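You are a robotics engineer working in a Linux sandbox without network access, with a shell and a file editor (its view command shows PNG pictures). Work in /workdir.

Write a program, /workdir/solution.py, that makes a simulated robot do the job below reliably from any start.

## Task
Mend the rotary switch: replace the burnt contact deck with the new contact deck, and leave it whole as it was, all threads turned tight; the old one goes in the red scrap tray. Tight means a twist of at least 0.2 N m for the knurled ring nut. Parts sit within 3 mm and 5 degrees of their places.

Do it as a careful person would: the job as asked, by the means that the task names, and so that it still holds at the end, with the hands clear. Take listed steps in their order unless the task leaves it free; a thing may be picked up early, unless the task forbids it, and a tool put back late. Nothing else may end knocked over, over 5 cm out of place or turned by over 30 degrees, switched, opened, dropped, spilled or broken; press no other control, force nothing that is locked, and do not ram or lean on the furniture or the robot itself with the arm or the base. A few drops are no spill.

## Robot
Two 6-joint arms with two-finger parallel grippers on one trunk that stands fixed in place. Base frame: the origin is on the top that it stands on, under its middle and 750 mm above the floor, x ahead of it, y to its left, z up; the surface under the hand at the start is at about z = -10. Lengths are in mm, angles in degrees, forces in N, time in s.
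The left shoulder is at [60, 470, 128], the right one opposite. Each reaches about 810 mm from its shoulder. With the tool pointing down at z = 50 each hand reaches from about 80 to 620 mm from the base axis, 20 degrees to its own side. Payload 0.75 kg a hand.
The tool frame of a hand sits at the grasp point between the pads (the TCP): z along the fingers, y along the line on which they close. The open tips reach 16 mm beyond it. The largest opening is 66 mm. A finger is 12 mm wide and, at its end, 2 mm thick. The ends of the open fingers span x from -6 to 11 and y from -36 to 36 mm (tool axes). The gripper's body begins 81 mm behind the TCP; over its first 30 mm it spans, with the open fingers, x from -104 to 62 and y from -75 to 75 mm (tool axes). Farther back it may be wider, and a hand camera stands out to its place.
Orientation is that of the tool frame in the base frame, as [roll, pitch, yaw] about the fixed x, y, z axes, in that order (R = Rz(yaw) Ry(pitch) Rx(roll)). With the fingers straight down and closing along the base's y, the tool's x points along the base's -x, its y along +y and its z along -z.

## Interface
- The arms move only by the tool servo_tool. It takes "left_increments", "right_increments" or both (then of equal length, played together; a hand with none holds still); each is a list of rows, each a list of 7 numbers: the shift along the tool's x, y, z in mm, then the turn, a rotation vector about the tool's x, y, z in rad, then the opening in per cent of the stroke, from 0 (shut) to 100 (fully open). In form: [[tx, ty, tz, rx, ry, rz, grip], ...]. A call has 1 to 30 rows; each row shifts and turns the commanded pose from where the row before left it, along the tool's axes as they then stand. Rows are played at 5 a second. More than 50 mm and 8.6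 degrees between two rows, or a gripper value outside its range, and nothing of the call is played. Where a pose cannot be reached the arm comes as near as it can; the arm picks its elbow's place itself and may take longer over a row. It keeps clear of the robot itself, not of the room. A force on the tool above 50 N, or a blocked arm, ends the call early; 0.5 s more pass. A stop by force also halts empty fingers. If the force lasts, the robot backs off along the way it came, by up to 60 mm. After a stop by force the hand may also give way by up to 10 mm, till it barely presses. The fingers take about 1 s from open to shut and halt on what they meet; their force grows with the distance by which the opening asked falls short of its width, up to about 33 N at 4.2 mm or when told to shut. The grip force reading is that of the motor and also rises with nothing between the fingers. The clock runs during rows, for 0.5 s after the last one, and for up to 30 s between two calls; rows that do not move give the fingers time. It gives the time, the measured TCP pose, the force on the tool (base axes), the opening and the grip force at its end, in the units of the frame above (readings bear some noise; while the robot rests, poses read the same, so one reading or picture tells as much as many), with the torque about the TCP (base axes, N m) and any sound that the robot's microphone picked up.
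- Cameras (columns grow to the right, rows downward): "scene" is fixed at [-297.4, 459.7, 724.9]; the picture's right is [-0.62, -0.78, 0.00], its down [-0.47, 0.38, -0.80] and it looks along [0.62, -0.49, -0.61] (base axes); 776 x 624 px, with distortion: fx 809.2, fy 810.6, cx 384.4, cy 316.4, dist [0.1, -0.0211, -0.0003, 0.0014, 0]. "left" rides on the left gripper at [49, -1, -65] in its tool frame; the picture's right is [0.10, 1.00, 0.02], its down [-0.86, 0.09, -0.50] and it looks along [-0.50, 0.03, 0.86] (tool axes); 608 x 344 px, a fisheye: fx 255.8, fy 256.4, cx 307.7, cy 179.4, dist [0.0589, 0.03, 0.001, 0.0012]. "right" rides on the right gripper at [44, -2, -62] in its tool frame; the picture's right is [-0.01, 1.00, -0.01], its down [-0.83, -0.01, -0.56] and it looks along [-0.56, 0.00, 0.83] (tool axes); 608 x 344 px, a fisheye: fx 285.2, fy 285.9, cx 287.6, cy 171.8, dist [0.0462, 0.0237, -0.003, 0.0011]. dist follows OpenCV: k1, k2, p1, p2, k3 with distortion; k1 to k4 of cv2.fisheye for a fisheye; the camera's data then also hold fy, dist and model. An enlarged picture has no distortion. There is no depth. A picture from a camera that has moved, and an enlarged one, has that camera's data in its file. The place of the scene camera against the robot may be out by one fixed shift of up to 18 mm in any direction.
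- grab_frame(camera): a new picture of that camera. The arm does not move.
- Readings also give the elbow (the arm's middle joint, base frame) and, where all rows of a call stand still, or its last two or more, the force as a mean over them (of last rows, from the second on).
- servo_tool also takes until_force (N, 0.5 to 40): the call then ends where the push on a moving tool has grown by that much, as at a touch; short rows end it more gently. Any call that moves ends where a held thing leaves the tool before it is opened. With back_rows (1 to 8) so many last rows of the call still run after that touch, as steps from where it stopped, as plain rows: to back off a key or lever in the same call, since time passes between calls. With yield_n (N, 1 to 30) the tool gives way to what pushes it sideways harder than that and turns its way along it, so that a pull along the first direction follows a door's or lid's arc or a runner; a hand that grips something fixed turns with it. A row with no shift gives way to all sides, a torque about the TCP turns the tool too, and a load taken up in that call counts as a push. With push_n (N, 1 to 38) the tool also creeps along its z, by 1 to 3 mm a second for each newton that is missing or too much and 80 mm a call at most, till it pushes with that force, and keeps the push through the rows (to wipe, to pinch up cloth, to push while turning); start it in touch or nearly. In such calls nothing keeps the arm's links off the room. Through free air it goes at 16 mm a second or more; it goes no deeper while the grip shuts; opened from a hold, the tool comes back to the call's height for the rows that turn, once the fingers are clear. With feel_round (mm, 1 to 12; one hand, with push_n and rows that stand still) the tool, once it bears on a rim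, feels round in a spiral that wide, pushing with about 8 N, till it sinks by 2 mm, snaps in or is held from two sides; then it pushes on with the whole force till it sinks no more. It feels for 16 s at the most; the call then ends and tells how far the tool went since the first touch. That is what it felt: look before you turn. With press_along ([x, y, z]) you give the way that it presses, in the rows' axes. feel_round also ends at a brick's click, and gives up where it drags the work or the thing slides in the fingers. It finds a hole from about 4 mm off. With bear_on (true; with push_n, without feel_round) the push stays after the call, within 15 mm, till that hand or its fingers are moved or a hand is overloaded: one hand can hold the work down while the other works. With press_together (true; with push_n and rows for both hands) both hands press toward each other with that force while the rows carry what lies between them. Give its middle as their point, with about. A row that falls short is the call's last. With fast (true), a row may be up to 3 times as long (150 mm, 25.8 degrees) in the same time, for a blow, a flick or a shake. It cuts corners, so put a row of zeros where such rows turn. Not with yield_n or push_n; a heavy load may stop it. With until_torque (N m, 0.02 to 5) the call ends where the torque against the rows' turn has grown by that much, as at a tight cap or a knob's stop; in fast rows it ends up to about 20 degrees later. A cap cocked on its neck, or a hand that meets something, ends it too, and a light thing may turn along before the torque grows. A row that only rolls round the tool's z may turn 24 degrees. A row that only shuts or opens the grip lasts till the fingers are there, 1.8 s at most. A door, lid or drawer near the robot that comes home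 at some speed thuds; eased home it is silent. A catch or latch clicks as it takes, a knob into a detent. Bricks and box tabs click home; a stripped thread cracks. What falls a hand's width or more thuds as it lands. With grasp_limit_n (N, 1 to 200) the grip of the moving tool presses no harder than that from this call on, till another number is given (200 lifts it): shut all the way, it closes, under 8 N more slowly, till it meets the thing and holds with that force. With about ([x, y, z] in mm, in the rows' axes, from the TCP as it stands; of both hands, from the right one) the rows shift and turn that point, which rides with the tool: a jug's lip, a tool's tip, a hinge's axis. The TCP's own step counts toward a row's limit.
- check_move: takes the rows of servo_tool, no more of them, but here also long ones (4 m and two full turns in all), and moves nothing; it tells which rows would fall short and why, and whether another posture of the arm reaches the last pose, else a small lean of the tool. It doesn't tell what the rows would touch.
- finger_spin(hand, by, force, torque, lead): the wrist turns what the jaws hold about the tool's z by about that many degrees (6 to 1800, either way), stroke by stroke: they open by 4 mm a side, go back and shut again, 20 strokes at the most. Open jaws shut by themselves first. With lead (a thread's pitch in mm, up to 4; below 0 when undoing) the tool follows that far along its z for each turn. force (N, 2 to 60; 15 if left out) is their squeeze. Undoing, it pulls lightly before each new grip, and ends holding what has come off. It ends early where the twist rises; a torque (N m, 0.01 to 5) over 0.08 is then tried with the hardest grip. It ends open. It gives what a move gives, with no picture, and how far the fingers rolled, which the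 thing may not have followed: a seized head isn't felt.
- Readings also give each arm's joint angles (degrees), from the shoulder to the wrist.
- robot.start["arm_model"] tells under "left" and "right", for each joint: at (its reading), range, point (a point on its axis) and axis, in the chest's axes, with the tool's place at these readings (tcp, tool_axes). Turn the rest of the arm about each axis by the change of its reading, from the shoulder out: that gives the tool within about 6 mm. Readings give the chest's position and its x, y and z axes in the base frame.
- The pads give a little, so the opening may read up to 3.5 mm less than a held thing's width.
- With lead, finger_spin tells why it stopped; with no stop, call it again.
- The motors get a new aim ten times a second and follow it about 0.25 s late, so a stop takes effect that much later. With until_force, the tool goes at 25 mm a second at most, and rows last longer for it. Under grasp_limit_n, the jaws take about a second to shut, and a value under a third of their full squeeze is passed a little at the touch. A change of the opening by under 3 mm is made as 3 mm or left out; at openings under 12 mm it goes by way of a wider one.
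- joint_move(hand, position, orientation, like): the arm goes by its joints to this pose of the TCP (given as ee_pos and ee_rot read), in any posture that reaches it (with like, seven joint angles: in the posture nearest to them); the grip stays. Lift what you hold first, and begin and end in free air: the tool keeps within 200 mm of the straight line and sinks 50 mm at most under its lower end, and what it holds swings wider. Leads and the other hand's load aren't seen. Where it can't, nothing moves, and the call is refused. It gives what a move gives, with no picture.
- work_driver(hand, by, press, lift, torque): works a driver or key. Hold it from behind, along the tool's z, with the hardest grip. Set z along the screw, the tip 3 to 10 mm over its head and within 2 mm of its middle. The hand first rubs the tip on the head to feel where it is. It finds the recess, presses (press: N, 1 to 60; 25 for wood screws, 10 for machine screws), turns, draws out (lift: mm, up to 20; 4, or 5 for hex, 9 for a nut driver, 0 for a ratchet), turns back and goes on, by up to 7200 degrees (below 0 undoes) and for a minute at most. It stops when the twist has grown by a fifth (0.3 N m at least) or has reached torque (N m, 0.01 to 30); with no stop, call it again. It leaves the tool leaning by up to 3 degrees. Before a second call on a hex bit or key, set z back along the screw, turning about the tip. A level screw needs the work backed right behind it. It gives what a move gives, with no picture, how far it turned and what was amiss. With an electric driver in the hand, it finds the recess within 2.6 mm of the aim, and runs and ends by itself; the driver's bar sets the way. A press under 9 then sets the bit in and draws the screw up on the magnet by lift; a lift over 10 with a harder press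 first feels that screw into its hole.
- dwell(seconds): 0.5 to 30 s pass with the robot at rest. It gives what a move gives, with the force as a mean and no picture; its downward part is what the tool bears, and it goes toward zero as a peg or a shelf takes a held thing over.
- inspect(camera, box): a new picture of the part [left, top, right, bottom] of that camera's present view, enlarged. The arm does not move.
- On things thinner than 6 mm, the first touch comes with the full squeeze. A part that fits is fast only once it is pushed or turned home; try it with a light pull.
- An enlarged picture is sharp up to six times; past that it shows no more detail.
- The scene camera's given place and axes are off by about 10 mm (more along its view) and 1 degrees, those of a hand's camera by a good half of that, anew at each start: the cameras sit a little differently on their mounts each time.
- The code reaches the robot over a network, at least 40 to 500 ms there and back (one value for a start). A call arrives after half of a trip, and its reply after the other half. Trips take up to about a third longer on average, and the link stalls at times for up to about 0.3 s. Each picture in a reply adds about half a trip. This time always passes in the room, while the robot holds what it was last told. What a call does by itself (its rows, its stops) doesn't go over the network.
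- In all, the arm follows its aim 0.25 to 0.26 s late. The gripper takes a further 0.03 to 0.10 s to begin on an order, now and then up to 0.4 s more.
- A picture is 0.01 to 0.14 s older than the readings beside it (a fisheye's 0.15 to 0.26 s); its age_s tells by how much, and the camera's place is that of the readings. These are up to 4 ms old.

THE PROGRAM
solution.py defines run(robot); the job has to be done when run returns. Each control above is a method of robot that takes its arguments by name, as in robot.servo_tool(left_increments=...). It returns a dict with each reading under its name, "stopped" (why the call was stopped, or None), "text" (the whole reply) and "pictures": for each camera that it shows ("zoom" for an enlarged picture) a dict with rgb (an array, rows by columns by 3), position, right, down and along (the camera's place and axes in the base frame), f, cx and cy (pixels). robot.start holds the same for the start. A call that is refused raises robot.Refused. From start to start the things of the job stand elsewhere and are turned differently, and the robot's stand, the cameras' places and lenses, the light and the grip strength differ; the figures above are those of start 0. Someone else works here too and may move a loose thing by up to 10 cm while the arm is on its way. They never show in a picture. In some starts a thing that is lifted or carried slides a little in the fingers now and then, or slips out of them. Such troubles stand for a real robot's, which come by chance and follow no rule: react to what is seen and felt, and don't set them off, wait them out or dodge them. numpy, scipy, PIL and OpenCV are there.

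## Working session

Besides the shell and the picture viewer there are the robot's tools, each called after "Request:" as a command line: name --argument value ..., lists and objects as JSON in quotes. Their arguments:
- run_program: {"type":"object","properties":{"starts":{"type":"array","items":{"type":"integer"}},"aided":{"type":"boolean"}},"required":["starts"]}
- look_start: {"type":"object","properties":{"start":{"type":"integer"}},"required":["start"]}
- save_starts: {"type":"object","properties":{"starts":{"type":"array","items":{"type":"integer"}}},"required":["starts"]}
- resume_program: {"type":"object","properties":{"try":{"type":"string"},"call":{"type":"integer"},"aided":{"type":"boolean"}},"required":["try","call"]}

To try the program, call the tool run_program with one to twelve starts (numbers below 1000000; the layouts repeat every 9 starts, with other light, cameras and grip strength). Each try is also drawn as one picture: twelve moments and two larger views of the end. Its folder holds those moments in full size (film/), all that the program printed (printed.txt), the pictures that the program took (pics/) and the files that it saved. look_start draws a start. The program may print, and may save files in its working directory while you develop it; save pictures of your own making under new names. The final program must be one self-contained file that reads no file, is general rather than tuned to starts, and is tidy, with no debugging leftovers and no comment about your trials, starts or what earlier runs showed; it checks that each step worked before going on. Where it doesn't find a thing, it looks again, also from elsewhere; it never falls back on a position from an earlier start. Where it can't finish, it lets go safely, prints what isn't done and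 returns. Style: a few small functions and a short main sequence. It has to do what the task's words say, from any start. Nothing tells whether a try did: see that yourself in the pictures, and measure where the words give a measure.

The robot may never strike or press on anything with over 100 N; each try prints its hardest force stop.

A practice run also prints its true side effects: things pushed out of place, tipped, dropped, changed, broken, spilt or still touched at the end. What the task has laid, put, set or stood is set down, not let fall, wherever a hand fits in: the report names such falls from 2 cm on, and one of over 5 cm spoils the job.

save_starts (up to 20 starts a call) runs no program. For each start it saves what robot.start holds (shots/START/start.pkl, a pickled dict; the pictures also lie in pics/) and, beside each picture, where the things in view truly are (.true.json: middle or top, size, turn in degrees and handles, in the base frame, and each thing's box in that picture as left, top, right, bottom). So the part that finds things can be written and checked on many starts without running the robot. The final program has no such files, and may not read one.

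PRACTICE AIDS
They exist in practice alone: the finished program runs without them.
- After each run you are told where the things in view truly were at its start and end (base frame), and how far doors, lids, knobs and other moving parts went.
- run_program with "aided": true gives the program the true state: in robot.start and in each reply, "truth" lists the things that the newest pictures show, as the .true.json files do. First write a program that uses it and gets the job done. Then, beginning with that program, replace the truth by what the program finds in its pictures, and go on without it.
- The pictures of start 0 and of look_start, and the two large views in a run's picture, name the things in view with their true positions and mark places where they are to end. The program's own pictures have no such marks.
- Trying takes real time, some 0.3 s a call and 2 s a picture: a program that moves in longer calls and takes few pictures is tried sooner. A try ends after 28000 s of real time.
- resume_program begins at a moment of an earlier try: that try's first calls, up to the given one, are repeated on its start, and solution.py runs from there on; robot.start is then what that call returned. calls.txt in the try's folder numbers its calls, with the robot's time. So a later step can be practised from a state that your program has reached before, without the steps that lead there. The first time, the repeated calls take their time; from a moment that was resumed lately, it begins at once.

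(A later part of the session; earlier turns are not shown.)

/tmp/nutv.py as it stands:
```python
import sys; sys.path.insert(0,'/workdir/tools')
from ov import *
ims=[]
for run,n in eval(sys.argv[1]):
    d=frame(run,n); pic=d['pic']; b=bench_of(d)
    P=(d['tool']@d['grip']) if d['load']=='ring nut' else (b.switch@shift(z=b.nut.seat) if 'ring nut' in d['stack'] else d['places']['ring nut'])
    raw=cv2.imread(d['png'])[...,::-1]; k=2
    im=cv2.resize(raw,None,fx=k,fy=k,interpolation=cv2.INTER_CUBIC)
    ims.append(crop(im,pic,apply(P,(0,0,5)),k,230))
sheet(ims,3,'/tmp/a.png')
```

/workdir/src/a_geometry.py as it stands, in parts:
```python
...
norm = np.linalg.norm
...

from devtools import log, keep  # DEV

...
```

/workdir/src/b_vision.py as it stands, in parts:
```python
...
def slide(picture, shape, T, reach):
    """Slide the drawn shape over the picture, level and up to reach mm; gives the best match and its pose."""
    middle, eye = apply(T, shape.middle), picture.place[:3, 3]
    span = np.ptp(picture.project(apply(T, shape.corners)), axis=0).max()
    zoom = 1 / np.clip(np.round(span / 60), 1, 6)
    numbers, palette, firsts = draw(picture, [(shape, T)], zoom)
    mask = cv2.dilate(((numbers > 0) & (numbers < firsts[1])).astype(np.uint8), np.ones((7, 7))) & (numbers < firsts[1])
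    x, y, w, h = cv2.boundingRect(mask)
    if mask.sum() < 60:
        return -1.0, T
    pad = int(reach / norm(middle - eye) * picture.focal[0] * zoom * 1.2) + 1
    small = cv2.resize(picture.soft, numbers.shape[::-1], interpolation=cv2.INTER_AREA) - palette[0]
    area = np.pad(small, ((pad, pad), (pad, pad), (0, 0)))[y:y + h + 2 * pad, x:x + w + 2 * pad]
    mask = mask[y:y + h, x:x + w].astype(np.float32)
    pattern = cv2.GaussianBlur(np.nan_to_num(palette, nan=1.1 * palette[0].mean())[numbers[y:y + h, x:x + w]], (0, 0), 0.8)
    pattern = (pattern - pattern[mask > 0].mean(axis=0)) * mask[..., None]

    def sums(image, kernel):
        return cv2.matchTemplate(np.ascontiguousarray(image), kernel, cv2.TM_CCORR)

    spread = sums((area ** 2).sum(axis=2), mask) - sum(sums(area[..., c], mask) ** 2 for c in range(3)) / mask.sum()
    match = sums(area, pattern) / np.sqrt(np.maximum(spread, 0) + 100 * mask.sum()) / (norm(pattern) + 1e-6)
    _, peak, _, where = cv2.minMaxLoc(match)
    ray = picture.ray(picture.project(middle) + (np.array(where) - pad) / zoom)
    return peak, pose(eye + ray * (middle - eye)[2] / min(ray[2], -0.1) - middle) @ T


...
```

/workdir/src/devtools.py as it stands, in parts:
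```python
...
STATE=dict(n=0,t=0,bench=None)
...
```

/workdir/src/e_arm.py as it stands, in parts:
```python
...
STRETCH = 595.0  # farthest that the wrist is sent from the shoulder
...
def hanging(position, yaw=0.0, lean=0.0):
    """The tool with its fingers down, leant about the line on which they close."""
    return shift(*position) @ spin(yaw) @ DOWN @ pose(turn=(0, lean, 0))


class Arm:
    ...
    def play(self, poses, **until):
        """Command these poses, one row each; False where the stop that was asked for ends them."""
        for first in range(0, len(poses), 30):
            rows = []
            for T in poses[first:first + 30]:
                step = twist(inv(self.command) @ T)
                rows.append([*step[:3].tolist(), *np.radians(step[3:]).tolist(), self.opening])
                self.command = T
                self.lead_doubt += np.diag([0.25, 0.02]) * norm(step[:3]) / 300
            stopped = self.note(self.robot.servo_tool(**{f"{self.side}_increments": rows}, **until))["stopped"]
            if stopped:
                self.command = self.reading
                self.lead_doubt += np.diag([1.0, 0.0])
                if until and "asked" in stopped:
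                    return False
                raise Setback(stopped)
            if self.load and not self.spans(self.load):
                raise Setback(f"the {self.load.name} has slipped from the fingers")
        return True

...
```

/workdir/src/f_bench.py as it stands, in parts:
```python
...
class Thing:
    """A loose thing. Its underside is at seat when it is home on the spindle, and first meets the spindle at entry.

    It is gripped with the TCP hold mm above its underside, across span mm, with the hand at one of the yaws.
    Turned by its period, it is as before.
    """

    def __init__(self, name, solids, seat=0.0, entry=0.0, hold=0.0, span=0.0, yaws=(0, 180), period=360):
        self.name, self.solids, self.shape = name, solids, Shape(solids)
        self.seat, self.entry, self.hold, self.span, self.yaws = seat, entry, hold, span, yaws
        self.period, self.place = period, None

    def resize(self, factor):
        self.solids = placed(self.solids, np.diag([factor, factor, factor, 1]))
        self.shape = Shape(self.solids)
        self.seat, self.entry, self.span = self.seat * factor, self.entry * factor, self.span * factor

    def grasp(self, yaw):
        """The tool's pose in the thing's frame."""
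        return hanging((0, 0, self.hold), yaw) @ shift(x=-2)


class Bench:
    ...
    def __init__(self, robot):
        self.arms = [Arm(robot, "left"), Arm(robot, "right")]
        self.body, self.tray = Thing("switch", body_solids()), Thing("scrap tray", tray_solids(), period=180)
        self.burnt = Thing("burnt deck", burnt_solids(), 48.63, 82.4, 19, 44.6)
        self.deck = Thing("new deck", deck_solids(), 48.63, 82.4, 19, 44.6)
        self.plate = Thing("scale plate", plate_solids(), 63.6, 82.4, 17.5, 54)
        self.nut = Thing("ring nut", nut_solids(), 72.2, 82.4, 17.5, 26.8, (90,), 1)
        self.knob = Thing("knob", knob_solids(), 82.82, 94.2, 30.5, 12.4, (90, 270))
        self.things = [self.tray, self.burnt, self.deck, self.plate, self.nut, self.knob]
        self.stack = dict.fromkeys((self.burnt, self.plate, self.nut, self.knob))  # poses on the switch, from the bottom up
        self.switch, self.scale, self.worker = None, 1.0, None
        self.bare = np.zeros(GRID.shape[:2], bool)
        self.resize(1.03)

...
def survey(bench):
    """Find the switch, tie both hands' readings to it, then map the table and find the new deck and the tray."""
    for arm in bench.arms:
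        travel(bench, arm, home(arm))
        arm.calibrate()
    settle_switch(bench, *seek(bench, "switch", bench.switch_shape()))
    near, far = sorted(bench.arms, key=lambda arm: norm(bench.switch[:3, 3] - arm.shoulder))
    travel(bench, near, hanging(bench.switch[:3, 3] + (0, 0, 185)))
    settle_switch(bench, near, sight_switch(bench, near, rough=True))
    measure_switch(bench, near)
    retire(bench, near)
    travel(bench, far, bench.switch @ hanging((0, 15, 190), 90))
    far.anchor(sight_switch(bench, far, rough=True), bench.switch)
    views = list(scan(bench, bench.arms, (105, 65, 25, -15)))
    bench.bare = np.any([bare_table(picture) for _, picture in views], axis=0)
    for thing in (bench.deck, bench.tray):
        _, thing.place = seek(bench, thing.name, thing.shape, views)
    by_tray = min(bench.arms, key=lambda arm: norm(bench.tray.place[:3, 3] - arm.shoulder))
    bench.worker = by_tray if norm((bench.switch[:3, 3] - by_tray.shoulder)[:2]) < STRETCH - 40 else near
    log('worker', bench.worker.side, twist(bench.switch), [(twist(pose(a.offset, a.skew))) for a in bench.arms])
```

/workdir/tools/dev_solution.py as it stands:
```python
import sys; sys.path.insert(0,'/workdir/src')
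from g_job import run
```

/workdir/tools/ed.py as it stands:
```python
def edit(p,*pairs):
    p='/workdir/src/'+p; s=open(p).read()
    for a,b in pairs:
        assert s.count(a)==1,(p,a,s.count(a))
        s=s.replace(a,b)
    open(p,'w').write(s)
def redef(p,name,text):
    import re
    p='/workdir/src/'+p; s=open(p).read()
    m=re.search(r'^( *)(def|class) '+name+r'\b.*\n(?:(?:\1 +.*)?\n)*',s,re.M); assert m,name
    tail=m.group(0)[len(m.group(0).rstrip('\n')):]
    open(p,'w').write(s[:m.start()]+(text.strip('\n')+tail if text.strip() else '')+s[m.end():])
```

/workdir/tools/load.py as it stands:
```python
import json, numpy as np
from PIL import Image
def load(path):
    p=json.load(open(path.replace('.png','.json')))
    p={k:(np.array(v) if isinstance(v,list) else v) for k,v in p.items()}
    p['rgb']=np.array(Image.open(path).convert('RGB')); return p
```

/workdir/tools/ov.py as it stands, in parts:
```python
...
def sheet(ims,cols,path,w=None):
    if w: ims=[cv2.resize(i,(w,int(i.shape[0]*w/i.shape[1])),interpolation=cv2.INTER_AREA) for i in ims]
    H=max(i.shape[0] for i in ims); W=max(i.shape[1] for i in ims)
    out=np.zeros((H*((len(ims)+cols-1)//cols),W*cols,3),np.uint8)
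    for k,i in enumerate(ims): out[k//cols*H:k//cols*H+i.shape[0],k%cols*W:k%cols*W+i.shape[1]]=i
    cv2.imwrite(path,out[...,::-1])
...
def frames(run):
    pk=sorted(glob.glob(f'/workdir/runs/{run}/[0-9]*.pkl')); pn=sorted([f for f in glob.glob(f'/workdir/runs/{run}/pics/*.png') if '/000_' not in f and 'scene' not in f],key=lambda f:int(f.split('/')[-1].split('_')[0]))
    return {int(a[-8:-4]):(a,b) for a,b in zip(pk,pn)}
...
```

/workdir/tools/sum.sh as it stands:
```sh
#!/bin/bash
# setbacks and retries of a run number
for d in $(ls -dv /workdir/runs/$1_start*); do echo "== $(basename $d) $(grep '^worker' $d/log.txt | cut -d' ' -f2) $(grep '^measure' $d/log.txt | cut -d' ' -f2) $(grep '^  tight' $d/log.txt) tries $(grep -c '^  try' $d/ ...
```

```bash
cd /workdir && cat > tools/seg.sh <<'E'
#!/bin/bash
# log of a run between two call numbers; 4th arg: extra filter-out regex
awk -v a=$2 -v b=$3 '/^      #/{n=substr($1,2)+0} n>=a&&n<=b' /workdir/runs/$1/log.txt | grep -vE "${4:-NOTHING}" | sed -E 's/ +/ /g; s/, /,/g; s/\[ /[/g' | cut -c1-${5:-200}
E
chmod +x tools/seg.sh; grep -c 'out of reach' runs/022*/log.txt; grep 'out of reach' runs/022*/log.txt | sed -E 's/ F .* w / /; s/runs.022_//;s/log.txt: *//' | cut -c1-250; tools/seg.sh 022_start12 190 210 picture
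```

```text
runs/022_start10/log.txt:0
runs/022_start11/log.txt:0
runs/022_start12/log.txt:10
runs/022_start13/log.txt:0
runs/022_start14/log.txt:0
runs/022_start15/log.txt:0
runs/022_start16/log.txt:0
runs/022_start17/log.txt:0
runs/022_start9/log.txt:0
start12/#185 r t259.2 n30 [300.1, 35.1, 164.3] [-179.6, -3.2, -25.7] 40.7 right hand out of reach, approached as far as the arm can: row 9 (row 9: the arm is stretched; short by 1.0 mm and 4.0 degrees)
start12/#186 r t262.3 n30 [299.2, 35.3, 154.4] [173.8, -2.5, 60.8] 40.7 right hand out of reach, approached as far as the arm can: row 12 (row 12: joint 6 at its end (1 is at the shoulder); short by 1.0 mm and 4.0 degrees)
start12/#194 r t274.1 n21 [299.6, 38.1, 136.0] [173.3, -1.4, 61.3] 54.7 right hand out of reach, approached as far as the arm can: row 15 (row 15: joint 6 at its end (1 is at the shoulder); short by 1.0 mm and 5.0 degrees)
start12/#196 r t278.3 n29 [295.1, 29.6, 132.5] [172.7, -1.0, 61.8] 54.7 right hand out of reach, approached as far as the arm can: row 8 (row 8: joint 6 at its end (1 is at the shoulder); short by 4.0 mm and 8.0 degrees)
start12/#199 r t280.4 n24 [293.9, 29.5, 127.2] [172.5, -0.6, 62.1] 54.7 right hand out of reach, approached as far as the arm can: row 1 (row 1: joint 6 at its end (1 is at the shoulder); short by 1.0 mm and 7.0 degrees)
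start12/#404 r t589.8 n30 [298.9, 33.8, 165.2] [-179.7, -3.4, -28.3] 40.9 right hand out of reach, approached as far as the arm can: row 10 (row 10: the arm is stretched; short by 1.0 mm and 7.0 degrees)
start12/#406 r t594.0 n30 [298.7, 33.8, 149.3] [172.4, -2.5, 61.5] 40.9 right hand out of reach, approached as far as the arm can: row 14 (row 14: joint 6 at its end (1 is at the shoulder); short by 1.0 mm and 7.0 degrees)
start12/#414 r t605.1 n21 [294.5, 37.4, 137.7] [171.2, -0.9, 62.1] 54.9 right hand out of reach, approached as far as the arm can: row 12 (row 12: joint 6 at its end (1 is at the shoulder); short by 1.0 mm and 4.0 degrees)
start12/#416 r t610.3 n25 [288.1, 22.8, 129.7] [172.7, -1.2, 62.7] 54.9 right hand out of reach, approached as far as the arm can: row 10 (row 10: joint 6 at its end (1 is at the shoulder); short by 3.0 mm and 6.0 degrees)
start12/#419 r t612.3 n24 [288.4, 21.9, 126.6] [172.4, -0.9, 62.9] 54.9 right hand out of reach, approached as far as the arm can: row 1 (row 1: joint 6 at its end (1 is at the shoulder); short by 1.0 mm and 7.0 degrees)
 switch 0.7 [-0.2 -4.07 -0.47 -0.34 -0.73 -0.08]
 spindle ring nut 0.96 [0.03 -0.48 4.04 -0.01 0.17 0. ]
pick right ring nut 90 [294.04 7.25 76.76 0.17 -0.01 -12.32]
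 #193 r t270.5 n1 [301.2,35.9,136.9] [-179.1,-3.2,-44.4] F [7.0,16.0,0.5] M [-0.09,0.03,-0.07] w 54.7
 #194 r t274.1 n21 [299.6,38.1,136.0] [173.3,-1.4,61.3] F [12.7,28.3,6.0] M [-0.34,0.04,-0.07] w 54.7 right hand out of reach,approached as far as the arm can: row 15 (row 15: joint 6 at its end (1 is
 glide [0. -3.71 4.63 0.01 -0.92 0.06] miss [-9.48 4.7 -13.25 1.07 -4.09 105.51] [-0.74 3.19 -8.79 1.26 9.46 104.31] lead [-1.85 2.31 -2.5 2.5 2.5 2.5 0.28 0.94 0. 0.42 0. 2.5 ]
 #195 r t276.1 n7 [285.0,30.4,131.4] [177.9,-3.2,11.0] F [10.4,27.0,4.8] M [-0.26,0.05,-0.04] w 54.7
 #196 r t278.3 n29 [295.1,29.6,132.5] [172.7,-1.0,61.8] F [3.7,8.0,5.8] M [-0.27,0.23,-0.04] w 54.7 right hand out of reach,approached as far as the arm can: row 8 (row 8: joint 6 at its end (1 is at 
 glide [-2.49 5.94 -11.91 4.33 6.49 109.65] miss [10.23 -1.68 -3.2 4.1 -8.49 162.84] [-1.67 15.06 -28.83 4.58 21.54 159.87] lead [-2.5 2.5 -2.5 2.5 2.5 2.5 0.5 2.5 2.5 1.06 2.5 2.5 ]
 switch 0.79 [2.55 1.85 0.67 0.18 0.14 0.44]
 #199 r t280.4 n24 [293.9,29.5,127.2] [172.5,-0.6,62.1] F [6.3,12.8,5.0] M [-0.29,0.2,-0.05] w 54.7 right hand out of reach,approached as far as the arm can: row 1 (row 1: joint 6 at its end (1 is at 
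 glide [0. 0.68 -4.7 -0.05 3.98 -0.53] miss [1.1 3.32 -22.66 0.1 0.38 0.15] [-0.07 0.49 -5.31 0.01 4.37 -0.54] lead [-2.5 2.5 -2.5 2.5 2.5 2.18 0.49 2.5 2.5 1.06 2.5 2.5 ]
 #200 r t285.2 n21 [282.3,42.6,135.1] [-174.5,4.6,-96.5] F [0.7,0.2,-7.0] M [0.31,-0.03,0.05] w 54.7
 #201 r t286.6 n4 [299.1,38.7,94.3] [-179.0,3.0,-104.6] F [-10.1,-20.5,-3.9] M [0.23,-0.22,0.03] w 54.7
 glide [-2.8 3.09 -1.31 2.76 1.02 1.23] miss [1.38 -0.67 -17.07 0.87 0.26 -3.92] [0.25 -0.72 -1.92 -0.92 2.74 -3.62] lead [-2.33 1.95 -2.5 1.86 2.5 -0.41 0.45 2.45 2.5 0.92 2.5 1.97]
 switch 0.79 [-2.82 -0.66 0.43 -0.55 -0.08 -0.23]
 #204 r t289.0 n3 [301.3,42.1,101.9] [-176.3,2.5,-97.3] F [-9.9,-21.5,-4.5] M [0.3,-0.04,-0.01] w 54.7
 glide [0.09 0.24 -3.77 -0.47 3.72 -3.58] miss [2.6 0.48 -9.99 -2.04 0.1 3.62] [-0.67 -0.26 -1.49 1.98 2.4 2.76] lead [-2.5 1.79 -2.5 2.5 2.5 1.14 0.26 2.44 2.5 0.34 2.5 1.3 ]
 switch 0.79 [-0.3 -0.46 0.36 -0.03 0.03 0.06]
 #207 r t291.5 n3 [299.6,41.0,131.2] [-177.8,6.8,-102.2] F [10.7,23.3,2.9] M [0.2,-0.19,0.08] w 54.7
 glide [-0.62 -0.29 -1.45 2.01 2.37 2.75] miss [3.69 0.57 18.8 -0.84 4.16 -1.47] [-0.02 4.02 -3.94 -0.09 4.16 -1.48] lead [-2.5 2.5 -2.5 2.45 2.5 0.21 0.26 1.28 2.5 0.32 2.5 1.05]
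 switch 0.79 [-0. 0.94 0.18 0.03 -0.03 -0.18]
 #210 r t294.0 n3 [303.7,41.1,109.0] [-177.4,3.4,-99.8] F [-5.9,-11.6,-2.4] M [0.17,0.06,-0.05] w 54.7
 glide [-0.09 4.15 -4.18 -0.21 4.28 -1.46] miss [2. 2.89 -3.52 -1.04 0.88 1.2 ] [-0.03 0.37 -1.37 0.78 2.12 1.11] lead [-2.5 2.5 -2.5 2.5 2.5 0.89 0.26 1.36 2.5 0.17 2.5 0.84]
SETBACK the hand doesn't get over the ring nut
STEP take_off ring nut
```

```bash
cd /workdir && tools/seg.sh 022_start16 336 358 picture 170; tools/seg.sh 022_start13 370 391 'picture|^      #' 170
```

```text
 #336 r t435.8 n5 [251.6,-271.9,207.2] [-178.2,0.9,-162.7] F [9.0,9.1,4.6] M [0.07,0.05,-0.02] w 59.1
 #337 r t436.8 n2 [248.3,-276.3,213.2] [-178.6,2.2,-162.0] F [7.3,10.0,5.6] M [0.0,0.16,-0.04] w 59.1
 glide [-0.15 -1.05 0.45 -0.06 0.12 -0.7 ] miss [-1.64 0.63 3.33 0.23 0.87 0.13] [-0.26 0.96 -0.24 0.24 0.14 -0.12] lead [-0.4 -0.13 0.12 0.11 0.02 -0.42 0.2 0.84 0.17 0.
 #338 l t439.6 n11 [328.3,22.8,156.4] [-179.7,-1.4,82.9] F [-11.9,20.4,-7.2] M [-0.24,-0.04,0.03] w 65.7
 #339 l t440.9 n3 [326.3,19.1,132.2] [-179.0,-2.7,82.7] F [2.6,-2.4,6.0] M [0.29,0.15,0.0] w 65.7
 glide [0.07 0.42 2.67 0.09 -2.62 -0.04] miss [2.82 1.35 -6.34 -0.33 -0.98 -0.03] [-0.41 -1.31 1.06 0.31 -0.74 -0.36] lead [0.02 -0.52 1.4 -0.11 -0.77 0.55 0.15 0.82 0.15
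 #340 l t441.7 n1 [326.2,18.8,130.9] [-179.0,-2.7,82.7] F [2.4,-2.3,5.5] M [0.31,0.13,0.0] w 65.7
 switch 0.95 [0.21 0.13 -0. -0. -0.38 0.06]
pick left new deck 0 [119.01 -54.93 1.56 -0.05 0.17 -99.25]
 #343 l t443.9 n1 [326.2,18.8,130.8] [-179.0,-2.7,82.7] F [2.4,-2.0,5.7] M [0.28,0.12,0.0] w 65.7
 #344 l t445.1 n3 [325.0,21.5,144.6] [-178.7,-3.3,82.7] F [-7.3,11.5,-7.2] M [-0.26,-0.06,-0.03] w 65.7
 glide [0. 0.1 -3.98 -0. 3.88 -0.06] miss [-2.17 1.39 -6.27 -0.3 -0.6 0.01] [-0.01 0.33 -1.78 0.12 0.79 -0.03] lead [0.02 -0.26 0.44 -0.01 -0.35 0.53 0.15 0.7 0.8 0.11 0.
 #345 l t447.6 n9 [121.8,-55.3,155.2] [180.0,-1.7,82.6] F [-2.5,25.4,-7.6] M [-0.26,-0.13,-0.01] w 65.7
 #346 l t449.8 n8 [121.1,-56.5,71.8] [179.9,-0.7,83.4] F [0.4,-6.5,3.8] M [0.33,-0.02,-0.09] w 65.7
 glide [-0.1 -2.92 22.8 0.89 -19.98 0.51] miss [-1.08 -1.01 8.07 0.9 0.7 0.45] [-0.14 1.28 -0.73 0.72 0.34 -0.7 ] lead [-0.09 0.75 -0.17 0.58 -0.07 -0. 0.17 0.5 0.72 0.19
 look_at new deck 0.88 [-3.93 3.3 -0.92 0.25 0.07 -0.6 ]
 #349 l t452.9 n4 [123.1,-53.8,31.8] [-179.2,-1.9,82.2] F [0.1,-4.4,5.2] M [0.26,-0.02,0.03] w 65.7
 glide [-0.49 1.64 3.56 0.45 -4.31 -1.59] miss [0.08 0.62 -6.01 -0.23 -0.44 -0.14] [-0.03 -0.7 0.09 -0.11 0.13 0.14] lead [-0.11 0.36 -0.11 0.5 0.02 0.07 0.17 0.25 0.73 0
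 look_at new deck 0.87 [0.36 -0.39 -0.65 0.29 0.14 -0.11]
 #352 l t455.5 n2 [122.8,-51.1,32.3] [-179.7,-2.8,82.3] F [0.0,4.7,-1.3] M [-0.2,0.06,0.0] w 65.7
 glide [0.19 -0.61 0.01 -0.53 0.15 0.34] miss [-2.9 0.83 -4.99 -0.02 -1.19 0.07] [-0.11 -0.5 -0.08 0.28 -0.58 -0.24] lead [-0.16 0.13 -0.17 0.65 -0.27 -0.04 0.13 0.39 0.7
 look_at new deck 0.87 [-0.1 0.15 0.2 0.16 -0. 0.08]
 #355 l t458.2 n2 [123.5,-55.3,31.3] [-180.0,-1.7,82.2] F [1.1,-18.9,-0.3] M [0.29,-0.05,0.01] w 65.7
 glide [-0.1 -0.62 0.11 0.24 -0.76 -0.14] miss [1.2 -0.3 -6.01 0.12 -0.1 -0.12] [-0.05 -0.68 0.05 0.15 0.56 0.03] lead [-0.18 -0.13 -0.17 0.7 -0.05 -0.03 0.14 0.49 0.76 0
 look_at new deck 0.87 [0.42 -0.24 -0.04 -0.02 -0.07 -0.04]
 #358 l t460.9 n2 [122.4,-53.2,30.3] [-179.6,-2.1,82.2] F [0.2,-7.4,-4.4] M [-0.28,-0.1,0.01] w 65.7
 glide [-0.03 -0.61 -0.1 0.16 0.68 0.01] miss [-1.03 0.78 -7.06 -0.26 -0.57 -0.08] [-0.01 -0.61 -0.28 -0.11 0.27 0.1 ] lead [-0.19 -0.37 -0.34 0.66 0.06 0.02 0.14 0.55 0.
SETBACK the hand doesn't get over the new deck
STEP put_on new deck
 glide [0.3 1.32 1.07 0.39 -2.38 -0.38] miss [-1.5 -1.53 -3.35 0.36 -0.86 0.14] [-0.02 -0.41 -0.07 0.5 -0.3 -0.24] lead [0.12 -0.46 0.75 0.63 -0.39 0.09 0.08 0.94 0.18 0.
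 switch 0.9 [-0.66 -0.18 -0.26 0.08 -0.32 -0.31]
pick left new deck 0 [170.34 -44.83 -2.34 -0.23 -0.01 -51.51]
 glide [-0. -0.69 -2.29 -0.03 2.98 0.14] miss [-1.16 0.36 -4.09 -0.1 -0.5 0.02] [-0.04 -0.23 -0.47 -0.02 0.19 -0.03] lead [0.09 -0.59 0.5 0.63 -0.29 0.08 0.09 1.02 0.36 0
 glide [0.04 -3.24 25.44 0.52 -22.28 -0.38] miss [0.9 4.48 13.74 -0.54 1.28 -0.69] [-0.36 1.22 0.53 0.15 -0.34 0.21] lead [-0.2 0.43 0.93 0.76 -0.57 0.25 0.04 0.91 0.42 0
 look_at new deck 0.91 [-15.63 14.33 5.37 -0.13 0.73 -1.88]
 glide [0. -3.86 -9.73 -0.16 13.58 0.68] miss [1.22 -1.38 -8.59 0.51 -0.96 0.66] [0.16 -1.18 0.44 -0.02 -0.36 -0.47] lead [-0.06 -0.48 1.21 0.75 -0.8 -0.05 0. 0.99 0.31 0
 glide [-0.03 -2.34 24.26 0.48 -23.41 -1.15] miss [-0.43 1.11 13.79 -0.79 1.04 -0.26] [0.07 1.83 -0.49 -0.28 -0.08 0.34] lead [-0.02 1.01 0.86 0.55 -0.85 0.19 0. 0.87 0.2
 look_at new deck 0.91 [0.88 -0.13 -0.49 -0.04 -0.02 0.22]
 glide [0.05 1.99 -0.78 -0.35 0.05 0.58] miss [-1.19 -3.05 -16.1 0.66 -1.46 -0.04] [0.16 -1.8 -0.04 -0.04 0.22 0.33] lead [0.06 0.05 0.84 0.53 -0.69 0.37 0.06 0.18 0.23 0
 look_at new deck 0.88 [0.61 0.09 -0.36 0.17 -0.15 0.12]
 glide [0.22 -1.81 -0.02 -0.27 0.14 0.58] miss [-2.11 -4.87 -16.75 1.08 -1.69 0.33] [0.2 -1.78 -0.22 0.24 -0.01 -0.11] lead [0.16 -0.8 0.71 0.64 -0.69 0.31 0.09 0.61 0.21
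 look_at new deck 0.87 [-0.23 0.18 -0.21 0.03 -0.03 0.02]
 glide [0.2 -1.82 -0.1 0.21 -0.1 -0.09] miss [0.17 -0.62 -5.86 0.25 -0.02 0.24] [-0.05 -0.49 -0.3 0.22 0.67 -0.32] lead [0.13 -1.05 0.53 0.76 -0.36 0.15 0.09 0.67 0.2 0.0
SETBACK the hand doesn't get over the new deck
STEP put_on new deck
```

```bash
cd /workdir && sed -n '346,349p' runs/022_start16/calls.txt | cut -c1-400; tools/seg.sh 022_start14 500 572 '^     ' 150; tools/seg.sh 022_start9 540 720 '^      #|glide|creep|switch' 120 | tr '\n' ';' | sed 's/; ramp//g'
```

```text
346 449.8 s servo_tool
347 450.9 s dwell
348 451.1 s inspect
349 452.9 s servo_tool
 switch 0.94 [-2.35 0.64 -0.09 0.19 1.1 -0.07]
 spindle scale plate 0.86 [-0.1 -0.18 0.51 -0.48 -0.01 -0.22]
STEP screw_on ring nut
 switch 0.96 [-0.01 0.2 0.09 -0. 0.05 0.1 ]
pick left ring nut 90 [287.44 200.78 -1.15 0.19 -0.46 -139.76]
 look_at ring nut 0.25 [48.22 27.86 0.07 -0. -0. -0.03]
SETBACK the ring nut is not where it was
STEP screw_on ring nut
 switch 0.96 [0.1 -0.16 -0.2 -0.09 0.06 -0.03]
 spindle ring nut 0.25 [0.13 0.02 13.72 -0.03 0.03 -0.25]
 spindle ring nut 0.25 [0.13 0.02 13.72 -0.03 0.03 -0.25]
seek ring nut 0.0 None None
seek ring nut 0.73 left [349.71 198.31 -0.09 -0.01 0. 100. ]
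 switch 0.93 [0.04 0.23 0.23 0.07 -0.03 0.03]
pick left ring nut 90 [349.71 198.31 -0.09 0. -0.01 -140. ]
 look_at ring nut 0.74 [0.06 2.36 -0.81 -0.16 0.1 -1.08]
 look_at ring nut 0.47 [-0.58 -3.22 3.5 0.18 -0. 1.69]
SETBACK the ring nut is not where it was
STEP screw_on ring nut
 stop -0.09 -115.74 0.09 0.08 0.08 0.06 0.03 -0.03 -0.0 0.03 0.02 0.01 0.04 0.08 -0.0 0.03 0.01 0.04 0.01 0.03 0.02 0.01 0.06 0.03 0.02 -0.0 0.03 0.03 0.03 0.03 -0.01 0.04 0.03 0.09 0.07 0.09 0.03 0.02 0.05 0.04 0.02 -0.01;SETBACK the ring nut doesn't come tight;STEP screw_on ring nut; spindle ring nut 0.63 [0.21 0.05 6.2 -0.04 0.06 -0.22]; spindle ring nut 0.63 [0.21 0.05 6.2 -0.04 0.06 -0.22]; stroke 0.09 28.9 [0.62 1.31 97.57]; stroke 0.02 28.1 [0.58 1.01 96.07]; stroke 0.05 27.0 [0.15 0.06 94.97]; stroke 0.0 26.8 [0.12 0.57 94.77]; stop -0.54 -63.35 0.58; tight 0.58 0.05 0.36; spindle ring nut 0.84 [-0.09 -0.51 1.79 -0.03 -0.04 -0.17];STEP put_on knob;pick left knob 90 [184.37 116.02 -0.91 -0.09 -0.29 -90.1 ]; look_at knob 0.87 [0.27 0.22 0.08 -0.38 -0.19 -0.07]; look_at knob 0.87 [-0.3 -0.31 0.26 -0.76 -0.01 -0.05];SETBACK stopped in row 1 (left hand): the force on the tool passed its limit at 50 N (the readings are from after the st;STEP put_on knob;pick left knob 90 [184.28 116.05 -0.57 -1.14 0.46 -90.22]; look_at knob 0.85 [-1.39 6.92 -0.62 -0.32 -0.02 -8.03]; look_at knob 0.87 [-0.05 -0.5 0.3 -0.45 0.03 0.08]; gripped 20.8 13.28 [-0.58 -0.6 -2.26 0.16 -0.16 -0.14];SETBACK the fingers missed the knob;STEP put_on knob;pick left knob 90 [190.71 117.54 -1.01 -1.77 1.04 -98.18]; look_at knob 0.89 [-1.78 -0.33 0.14 -0.29 0.13 -0.38]; look_at knob 0.86 [-0.26 -0.36 0.4 -0.05 0.06 0.06];
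```

```bash
cd /workdir && tools/seg.sh 022_start9 665 673 'picture' 235 | sed 's/ M \[[^]]*\]//'; tools/seg.sh 022_start9 690 697 'picture|^      #' 235; grep -B1 'look_at ring' runs/022_start14/log.txt | grep -oE '#[0-9]+|look_at.*' | tr '\n' ' '; python3 /tmp/nutv.py "[('022_start14',n) for n in (565,568,623)]"
```

```text
 #665 l t822.4 n7 [187.0,109.7,63.0] [179.5,1.2,179.4] F [1.2,-3.5,5.2] w 41.1
 glide [-0.1 1.78 13.78 0.11 -16.49 -2.13] miss [1.22 6.16 0.4 0. 0.24 0.12] [-0.25 -0.95 1.46 0.26 -0.44 -0.49] lead [-0.15 -1.19 1.38 0.05 -0.43 -2.5 0.19 1.06 0.65 0.15 0.28 0.26]
 look_at knob 0.87 [0.27 0.22 0.08 -0.38 -0.19 -0.07]
 #668 l t825.0 n3 [184.9,116.4,36.8] [179.8,0.7,179.2] F [-1.0,-3.6,5.6] w 41.1
 glide [-0.55 1.3 3.48 0.68 -4.77 -0.86] miss [-1.4 -0.67 -0.88 -0.11 0.13 -0.01] [-0.21 0.16 -0.45 0.1 0.44 -0.26] lead [-0.28 -1.09 1.11 0.11 -0.16 -2.5 0.2 1.07 0.62 0.15 0.25 0.27]
 look_at knob 0.87 [-0.3 -0.31 0.26 -0.76 -0.01 -0.05]
 #671 l t827.5 n2 [186.5,115.9,35.7] [179.9,-0.2,179.1] F [-5.8,13.9,-1.3] w 41.1
 glide [-0.53 0.63 -0.51 0.97 0.27 -1.12] miss [0.13 0.1 1.77 -0.21 -0.01 -0.07] [0.06 0.27 -0. -0.1 -0.08 0.18] lead [-0.25 -0.97 1.11 0.06 -0.2 -2.41 0.19 1.08 0.62 0.15 0.23 0.26]
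 #672 l t828.9 n4 [185.6,115.7,17.1] [179.8,-0.2,179.1] F [1.6,-2.4,5.7] w 41.1
 glide [0.06 1.99 1.09 -0.1 -2.89 0.17] miss [-0.76 0.32 -0.83 -0.11 -0.01 -0.07] [-0.1 -0.05 -0.12 -0.07 0.26 0.01] lead [-0.3 -0.99 1.04 0.03 -0.06 -2.41 0.16 1.08 0.6 0.17 0.18 0.26]
 #673 l t829.9 n1 [184.7,116.5,15.9] [179.3,0.0,179.6] F [1.4,-1.1,0.9] w 19.5 stopped in row 1 (left hand): the force on the tool passed its limit at 50 N (the readings are from after the stop); the commanded pose i
SETBACK stopped in row 1 (left hand): the force on the tool passed its limit at 50 N (the readings are from after the stop); the commanded pose is now the measured one
STEP put_on knob
 look_at knob 0.85 [-1.39 6.92 -0.62 -0.32 -0.02 -8.03]
 glide [-1.39 2.6 2.18 0.71 -4.74 -9.75] miss [1.03 0.2 -1.36 -0.11 0.39 0.34] [-0.03 -0.09 -0.17 0.34 0.55 -0.56] lead [0. -0.29 -0.32 0.21 0.48 -0.2 0.15 1.16 0.51 0.19 0.19 0.33]
 look_at knob 0.87 [-0.05 -0.5 0.3 -0.45 0.03 0.08]
 glide [-0.19 0.34 -0.09 0.8 0.29 -0.9 ] miss [-0.19 -0.24 -0.65 -0.04 -0.26 -0.34] [0.12 -0.07 -0.04 -0.29 0.01 0.62] lead [0.05 -0.32 -0.32 0.11 0.49 0.02 0.13 1.16 0.51 0.14 0.2 0.24]
 glide [0.12 1.65 1.02 -0.26 -2.77 0.57] miss [0.11 -0.38 -1.35 0.16 -0.36 -0.14] [0.16 -0.28 0.12 -0.28 -0.16 0.47] lead [0.12 -0.46 -0.25 -0.03 0.41 0.26 0.17 1.15 0.51 0.21 0.22 0.35]
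 gripped 20.8 13.28 [-0.58 -0.6 -2.26 0.16 -0.16 -0.14]
SETBACK the fingers missed the knob
STEP put_on knob
#513 look_at ring nut 0.25 [48.22 27.86  0.07 -0.   -0.   -0.03] #565 look_at ring nut 0.74 [ 0.06  2.36 -0.81 -0.16  0.1  -1.08] #568 look_at ring nut 0.47 [-0.58 -3.22  3.5   0.18 -0.    1.69] #620 look_at ring nut 0.75 [-0.26  1.94 -0.81 -0.2   0.11 -1.14] #623 look_at ring nut 0.46 [-0.55 -3.31  3.92  0.17  0.02 -2.22] #711 look_at ring nut 0.74 [-0.81  1.48 -0.85 -0.18  0.14  0.56] #714 look_at ring nut 0.72 [-0.23  0.06  0.43 -0.13  0.08  1.61] Traceback (most recent call last):
  File "/tmp/nutv.py", line 9, in <module>
    ims.append(crop(im,pic,apply(P,(0,0,5)),k,230))
                           ~~~~~^^^^^^^^^^^
  File "/workdir/src/a_geometry.py", line 51, in apply
    return np.asarray(points, float) @ T[:3, :3].T + T[:3, 3]
                                       ~^^^^^^^^
TypeError: 'NoneType' object is not subscriptable
```

```bash
cd /workdir && cat > tools/show.py <<'E'
import sys; sys.path.insert(0,'/workdir/tools')
from ov import *
ims=[]
for a in sys.argv[3:]:
    run,ns=a.split(':'); F=frames(run)
    for n in ns.split(','): ims.append(cv2.imread(F[max(k for k in F if k<=int(n))][1])[...,::-1])
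sheet(ims,int(sys.argv[1]),'/tmp/a.png',int(sys.argv[2]))
E
python3 tools/show.py 4 400 022_start14:565,568 022_start9:670,694; grep -E '#(670|691|694) picture' runs/022_start9/log.txt | grep -oE 'knob\[[^]]*\][^ ]*'; grep -E '^measure|^worker' runs/022_start9/log.txt; grep -E 'gripped|touched' runs/022_start9/log.txt
```

```text
knob[183.0, 114.0, 4.0]-90.0/0
knob[189.0, 116.0, 4.0]-98.0/0
knob[189.0, 116.0, 4.0]-98.0/0
measure 1.07 0.51 [0.16 0.22 0.15 0.11 0.08]
worker left [302.56 107.02   0.     0.     0.   -82.28] [array([-0.23,  0.03, 11.61, -0.62,  0.54,  0.56]), array([ 2.85, -0.18,  9.  , -0.33, -0.17, -1.3 ])]
  gripped 12.7 13.28 [-0.13 -0.13 -0.49  0.17  0.01 -0.09]
  touched at [-4.02  0.37 -0.91  0.13 -0.24 -0.1 ]
  gripped 28.1 28.7 [-0.54 -0.49 -1.52  0.05  0.12  0.09]
  touched at [ 0.08 -2.67 -0.41  0.05 -0.12 -0.27]
  gripped 56.9 57.84 [ 0.49  0.07  0.53 -0.01  0.1  -0.03]
  touched at [-3.99  2.52  0.96  0.1  -0.63  0.59]
  gripped 47.3 47.77 [-0.13  0.52 -2.03  0.   -0.08  0.02]
  touched at [-0.13 -0.36  1.18 -0.66  1.36  0.17]
  gripped 47.3 47.77 [-0.83 -0.2  -0.58  0.23 -0.15  0.08]
  touched at [ 3.33  3.53  0.07 -0.16  0.31 -0.38]
  gripped 47.3 47.77 [-0.87  0.11 -1.08 -0.1  -0.17  0.11]
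  gripped 57.2 57.84 [-0.77  0.29 -1.17  0.08 -0.03 -0.13]
  gripped 27.6 28.7 [-1.    5.7   0.45 -0.16  0.   -0.14]
  gripped 20.8 13.28 [-0.58 -0.6  -2.26  0.16 -0.16 -0.14]
  gripped 12.7 13.28 [-0.19 -0.96 -0.66  0.29 -0.03 -0.03]
```

View /tmp/a.png

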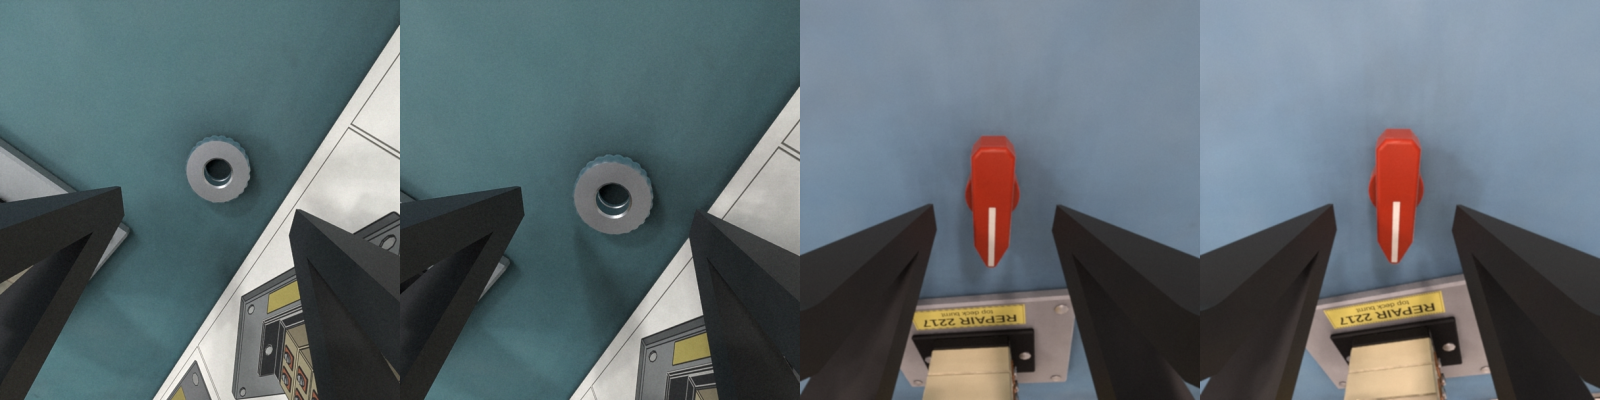

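```bash
cd /workdir && python3 - <<'E'
import sys; sys.path.insert(0,'tools')
from ed import *
edit('b_vision.py',("nan=1.1 * palette[0].mean()","nan=150"))
edit('f_bench.py',("It is gripped with the TCP hold mm above","It is gripped with the fingertips hold mm above"),
("hanging((0, 0, self.hold), yaw)","hanging((0, 0, self.hold + 16), yaw)"),
("48.63, 82.4, 19, 44.6)\n        self.deck","48.63, 82.4, 3.5, 44.6)\n        self.deck"),("48.63, 82.4, 19, 44.6)","48.63, 82.4, 3.5, 44.6)"),("82.4, 17.5, 54)","82.4, 1.5, 54)"),("82.4, 17.5, 26.8","82.4, 1.5, 26.8"),("94.2, 30.5, 12.4","94.2, 17.5, 12.4"),
("""    by_tray = min(bench.arms, key=lambda arm: norm(bench.tray.place[:3, 3] - arm.shoulder))
    bench.worker = by_tray if norm((bench.switch[:3, 3] - by_tray.shoulder)[:2]) < STRETCH - 40 else near
""","    bench.worker = near\n"))
edit('e_arm.py',('''            if stopped:
                self.command = self.reading''','''            trace(self, poses[first:first + 30], stopped)  # DEV
            if stopped:
                self.command = self.reading'''))
edit('a_geometry.py',("import log, keep","import log, keep, trace"))
open('src/devtools.py','a').write('''import sys
def trace(arm,poses,stopped):
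    f=sys._getframe(2)
    with open('trace.bin','ab') as o: pickle.dump(dict(n=STATE['n'],side=arm.side,poses=np.array(poses),reading=arm.reading,joints=arm.joints,force=arm.force,stopped=stopped,load=arm.load and arm.load.name,by=f.f_code.co_name,by2=f.f_back.f_code.co_name,by3=f.f_back.f_back.f_code.co_name,width=arm.width),o)
''')
E
```

```text
(no output)
```

Request:
run_program --starts '[12,13,16,20,24,19]' --aided true

```text
start 12: the program ran to its end; ended at 847 s after 690 calls; force stops 0; side effects: none; picture: runs/023_start12/film.png
truly, at the start (base frame, mm): new contact deck middle [114.0, -14.0, 5.0], turned -70.0 degrees; scale plate middle [305.0, 25.0, 65.0], turned -102.0 degrees; knurled ring nut middle [305.0, 25.0, 75.0], turned 155.0 degrees; pointer knob middle [306.0, 25.0, 94.0], turned -102.0 degrees; burnt contact deck middle [305.0, 25.0, 54.0], turned -102.0 degrees; red scrap tray top [335.0, -136.0, 2.0], turned -99.0 degrees; red scrap tray middle [335.0, -136.0, 10.0], turned -99.0 degrees; switch leaflet middle [592.0, 64.0, 121.0], turned -100.0 degrees
truly, at the end (base frame, mm): new contact deck middle [305.0, 24.0, 54.0], turned -102.0 degrees; scale plate middle [305.0, 24.0, 65.0], turned -101.0 degrees; knurled ring nut middle [305.0, 25.0, 75.0], turned -172.0 degrees; pointer knob middle [306.0, 25.0, 94.0], turned -102.0 degrees; burnt contact deck middle [334.0, -145.0, 9.0], turned 170.0 degrees; red scrap tray top [334.0, -140.0, 2.0], turned -99.0 degrees; red scrap tray middle [334.0, -140.0, 10.0], turned -99.0 degrees; switch leaflet middle [592.0, 64.0, 121.0], turned -100.0 degrees

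start 13: the program ran to its end; ended at 1007 s after 816 calls; force stops 0; side effects: none; picture: runs/023_start13/film.png
truly, at the start (base frame, mm): new contact deck middle [176.0, -25.0, 2.0], turned -53.0 degrees; scale plate middle [240.0, 93.0, 66.0], turned -76.0 degrees; knurled ring nut middle [240.0, 93.0, 77.0], turned 163.0 degrees; pointer knob middle [240.0, 94.0, 97.0], turned -76.0 degrees; burnt contact deck middle [240.0, 93.0, 54.0], turned -76.0 degrees; red scrap tray top [369.0, -160.0, -2.0], turned -91.0 degrees; switch leaflet middle [440.0, 226.0, 132.0], turned -71.0 degrees; red scrap tray middle [369.0, -160.0, 5.0], turned -91.0 degrees
truly, at the end (base frame, mm): new contact deck middle [239.0, 94.0, 54.0], turned -76.0 degrees; scale plate middle [240.0, 93.0, 66.0], turned 104.0 degrees; knurled ring nut middle [240.0, 93.0, 76.0], turned -169.0 degrees; pointer knob middle [240.0, 94.0, 97.0], turned -76.0 degrees; burnt contact deck middle [373.0, -169.0, 6.0], turned 177.0 degrees; red scrap tray top [369.0, -160.0, -2.0], turned -91.0 degrees; switch leaflet middle [440.0, 226.0, 132.0], turned -71.0 degrees; red scrap tray middle [369.0, -160.0, 5.0], turned -91.0 degrees

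start 16: the program ran to its end; ended at 993 s after 816 calls; force stops 0; side effects: none; picture: runs/023_start16/film.png
truly, at the start (base frame, mm): new contact deck middle [119.0, -58.0, 4.0], turned -100.0 degrees; scale plate middle [326.0, 17.0, 65.0], turned -100.0 degrees; knurled ring nut middle [326.0, 17.0, 76.0], turned 168.0 degrees; pointer knob middle [327.0, 17.0, 94.0], turned -100.0 degrees; burnt contact deck middle [326.0, 17.0, 53.0], turned -100.0 degrees; red scrap tray top [364.0, -237.0, 0.0], turned -105.0 degrees; switch leaflet middle [506.0, 65.0, 134.0], turned -98.0 degrees; red scrap tray middle [364.0, -237.0, 8.0], turned -105.0 degrees
truly, at the end (base frame, mm): new contact deck middle [326.0, 17.0, 53.0], turned -100.0 degrees; scale plate middle [326.0, 17.0, 65.0], turned -100.0 degrees; knurled ring nut middle [326.0, 17.0, 74.0], turned -50.0 degrees; pointer knob middle [327.0, 17.0, 94.0], turned -100.0 degrees; burnt contact deck middle [359.0, -243.0, 8.0], turned 164.0 degrees; red scrap tray top [364.0, -237.0, 0.0], turned -105.0 degrees; red scrap tray middle [364.0, -237.0, 8.0], turned -105.0 degrees; switch leaflet middle [506.0, 65.0, 134.0], turned -98.0 degrees

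start 20: the program ran to its end; ended at 906 s after 690 calls; force stops 0; side effects: none; picture: runs/023_start20/film.png
truly, at the start (base frame, mm): new contact deck middle [242.0, -172.0, -1.0], turned -74.0 degrees; scale plate middle [307.0, -19.0, 60.0], turned -104.0 degrees; knurled ring nut middle [307.0, -19.0, 70.0], turned -162.0 degrees; pointer knob middle [308.0, -19.0, 89.0], turned -104.0 degrees; burnt contact deck middle [307.0, -19.0, 48.0], turned -104.0 degrees; red scrap tray top [246.0, -361.0, -5.0], turned -79.0 degrees; red scrap tray middle [246.0, -361.0, 2.0], turned -79.0 degrees; switch leaflet middle [533.0, 47.0, 132.0], turned -95.0 degrees
truly, at the end (base frame, mm): new contact deck middle [307.0, -19.0, 48.0], turned -104.0 degrees; scale plate middle [308.0, -19.0, 60.0], turned -104.0 degrees; knurled ring nut middle [307.0, -19.0, 69.0], turned 75.0 degrees; pointer knob middle [308.0, -19.0, 89.0], turned -104.0 degrees; burnt contact deck middle [242.0, -360.0, 3.0], turned 11.0 degrees; red scrap tray top [246.0, -361.0, -5.0], turned -79.0 degrees; red scrap tray middle [246.0, -361.0, 2.0], turned -79.0 degrees; switch leaflet middle [533.0, 47.0, 132.0], turned -95.0 degrees

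start 24: the program ran to its end; ended at 1060 s after 842 calls; force stops 0; side effects: none; picture: runs/023_start24/film.png
truly, at the start (base frame, mm): new contact deck middle [200.0, -138.0, 4.0], turned -80.0 degrees; scale plate middle [310.0, 11.0, 64.0], turned -101.0 degrees; knurled ring nut middle [310.0, 11.0, 73.0], turned 38.0 degrees; pointer knob middle [311.0, 11.0, 93.0], turned -101.0 degrees; burnt contact deck middle [310.0, 11.0, 52.0], turned -101.0 degrees; red scrap tray top [435.0, -273.0, 0.0], turned -128.0 degrees; switch leaflet middle [477.0, 76.0, 134.0], turned -100.0 degrees; red scrap tray middle [435.0, -273.0, 8.0], turned -128.0 degrees
truly, at the end (base frame, mm): new contact deck middle [310.0, 11.0, 52.0], turned -101.0 degrees; scale plate middle [310.0, 12.0, 64.0], turned -101.0 degrees; knurled ring nut middle [310.0, 11.0, 73.0], turned -112.0 degrees; pointer knob middle [311.0, 11.0, 93.0], turned -101.0 degrees; burnt contact deck middle [440.0, -277.0, 8.0], turned 142.0 degrees; red scrap tray top [435.0, -273.0, 0.0], turned -128.0 degrees; red scrap tray middle [435.0, -273.0, 8.0], turned -128.0 degrees; switch leaflet middle [476.0, 76.0, 134.0], turned -99.0 degrees

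start 19: the program ran to its end; ended at 1121 s after 905 calls; force stops 0; side effects: none; picture: runs/023_start19/film.png
truly, at the start (base frame, mm): new contact deck middle [185.0, -53.0, 2.0], turned -48.0 degrees; scale plate middle [296.0, 90.0, 61.0], turned -84.0 degrees; knurled ring nut middle [296.0, 90.0, 72.0], turned -5.0 degrees; pointer knob middle [297.0, 90.0, 90.0], turned -84.0 degrees; burnt contact deck middle [296.0, 90.0, 50.0], turned -84.0 degrees; red scrap tray top [277.0, -198.0, -2.0], turned -100.0 degrees; red scrap tray middle [277.0, -198.0, 6.0], turned -100.0 degrees; switch leaflet middle [552.0, 61.0, 122.0], turned -89.0 degrees
truly, at the end (base frame, mm): new contact deck middle [295.0, 90.0, 50.0], turned -84.0 degrees; scale plate middle [295.0, 90.0, 61.0], turned -84.0 degrees; knurled ring nut middle [296.0, 90.0, 71.0], turned -7.0 degrees; pointer knob middle [297.0, 90.0, 90.0], turned -84.0 degrees; burnt contact deck middle [275.0, -199.0, 5.0], turned 170.0 degrees; red scrap tray top [277.0, -198.0, -2.0], turned -100.0 degrees; red scrap tray middle [277.0, -198.0, 6.0], turned -100.0 degrees; switch leaflet middle [552.0, 61.0, 122.0], turned -89.0 degrees
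```

```bash
cd /workdir && tools/sum.sh 023; grep -B1 'look_at scale' runs/023_start13/log.txt | grep -oE '#[0-9]+|plat\[[^ ]* [^ ]* [^ ]*|look_at.*' | tr '\n' ' '; grep 'spindle scale' runs/023_start13/log.txt
```

```text
== 023_start12 left 1.01   tight 0.42 0.06 0.36 tries 6
== 023_start13 left 1.06   tight 0.54 0.07 0.36 tries 8
#338 scrap burnt deck | SETBACK the hand doesn't get over the burnt deck
#497 put_on scale plate | SETBACK stopped in row 6 (left hand): the held thing left the tool; the commanded pose is now the measured one
#497 put_on scale plate | LOST scale plate [ 241.85   89.8   153.31 -111.19 -141.07   -1.37]
== 023_start16 left 1.0   tight 0.43 0.05 0.36 tries 15
== 023_start19 left 0.99   tight 0.56 0.06 0.36 tries 18
#383 put_on new deck | SETBACK the hand doesn't get over the new deck
#826 put_on knob | SETBACK the knob doesn't go onto the spindle
== 023_start20 right 1.01   tight 0.52 0.06 0.36 tries 9
== 023_start24 left 0.99   tight 0.45 0.05 0.36 tries 7
#223 take_off ring nut | SETBACK the ring nut doesn't come off
#474 plat[336.0, 19.0, -1.0]-70.0/0 look_at scale plate 0.83 [-1.04 -0.37  0.45  0.41 -1.17 -0.01] #477 plat[336.0, 19.0, -1.0]-70.0/0 look_at scale plate 0.87 [ 0.32 -0.9  -0.42  0.27 -0.63  0.28] #480 plat[336.0, 19.0, -1.0]-70.0/0 look_at scale plate 0.88 [-0.48  0.22  0.24  0.03 -0.06  0.18] #483 plat[336.0, 19.0, -1.0]-70.0/0 look_at scale plate 0.88 [ 0.21  0.28  0.1   0.07 -0.01 -0.13] #549 look_at scale plate 0.85 [-11.36  15.4    2.2    0.01   0.66 -91.79] #554 look_at scale plate 0.91 [ 1.42  0.03 -0.48  0.1   0.75  0.41]   spindle scale plate 0.14 [-0.38  0.89 33.3  -0.2  -0.06  0.01]
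  spindle scale plate 0.19 [ 0.14 -1.08 -3.92  0.12 -0.05 88.11]
  spindle scale plate 0.8 [-0.06 -0.02  0.31  0.16 -0.01 -0.07]
```

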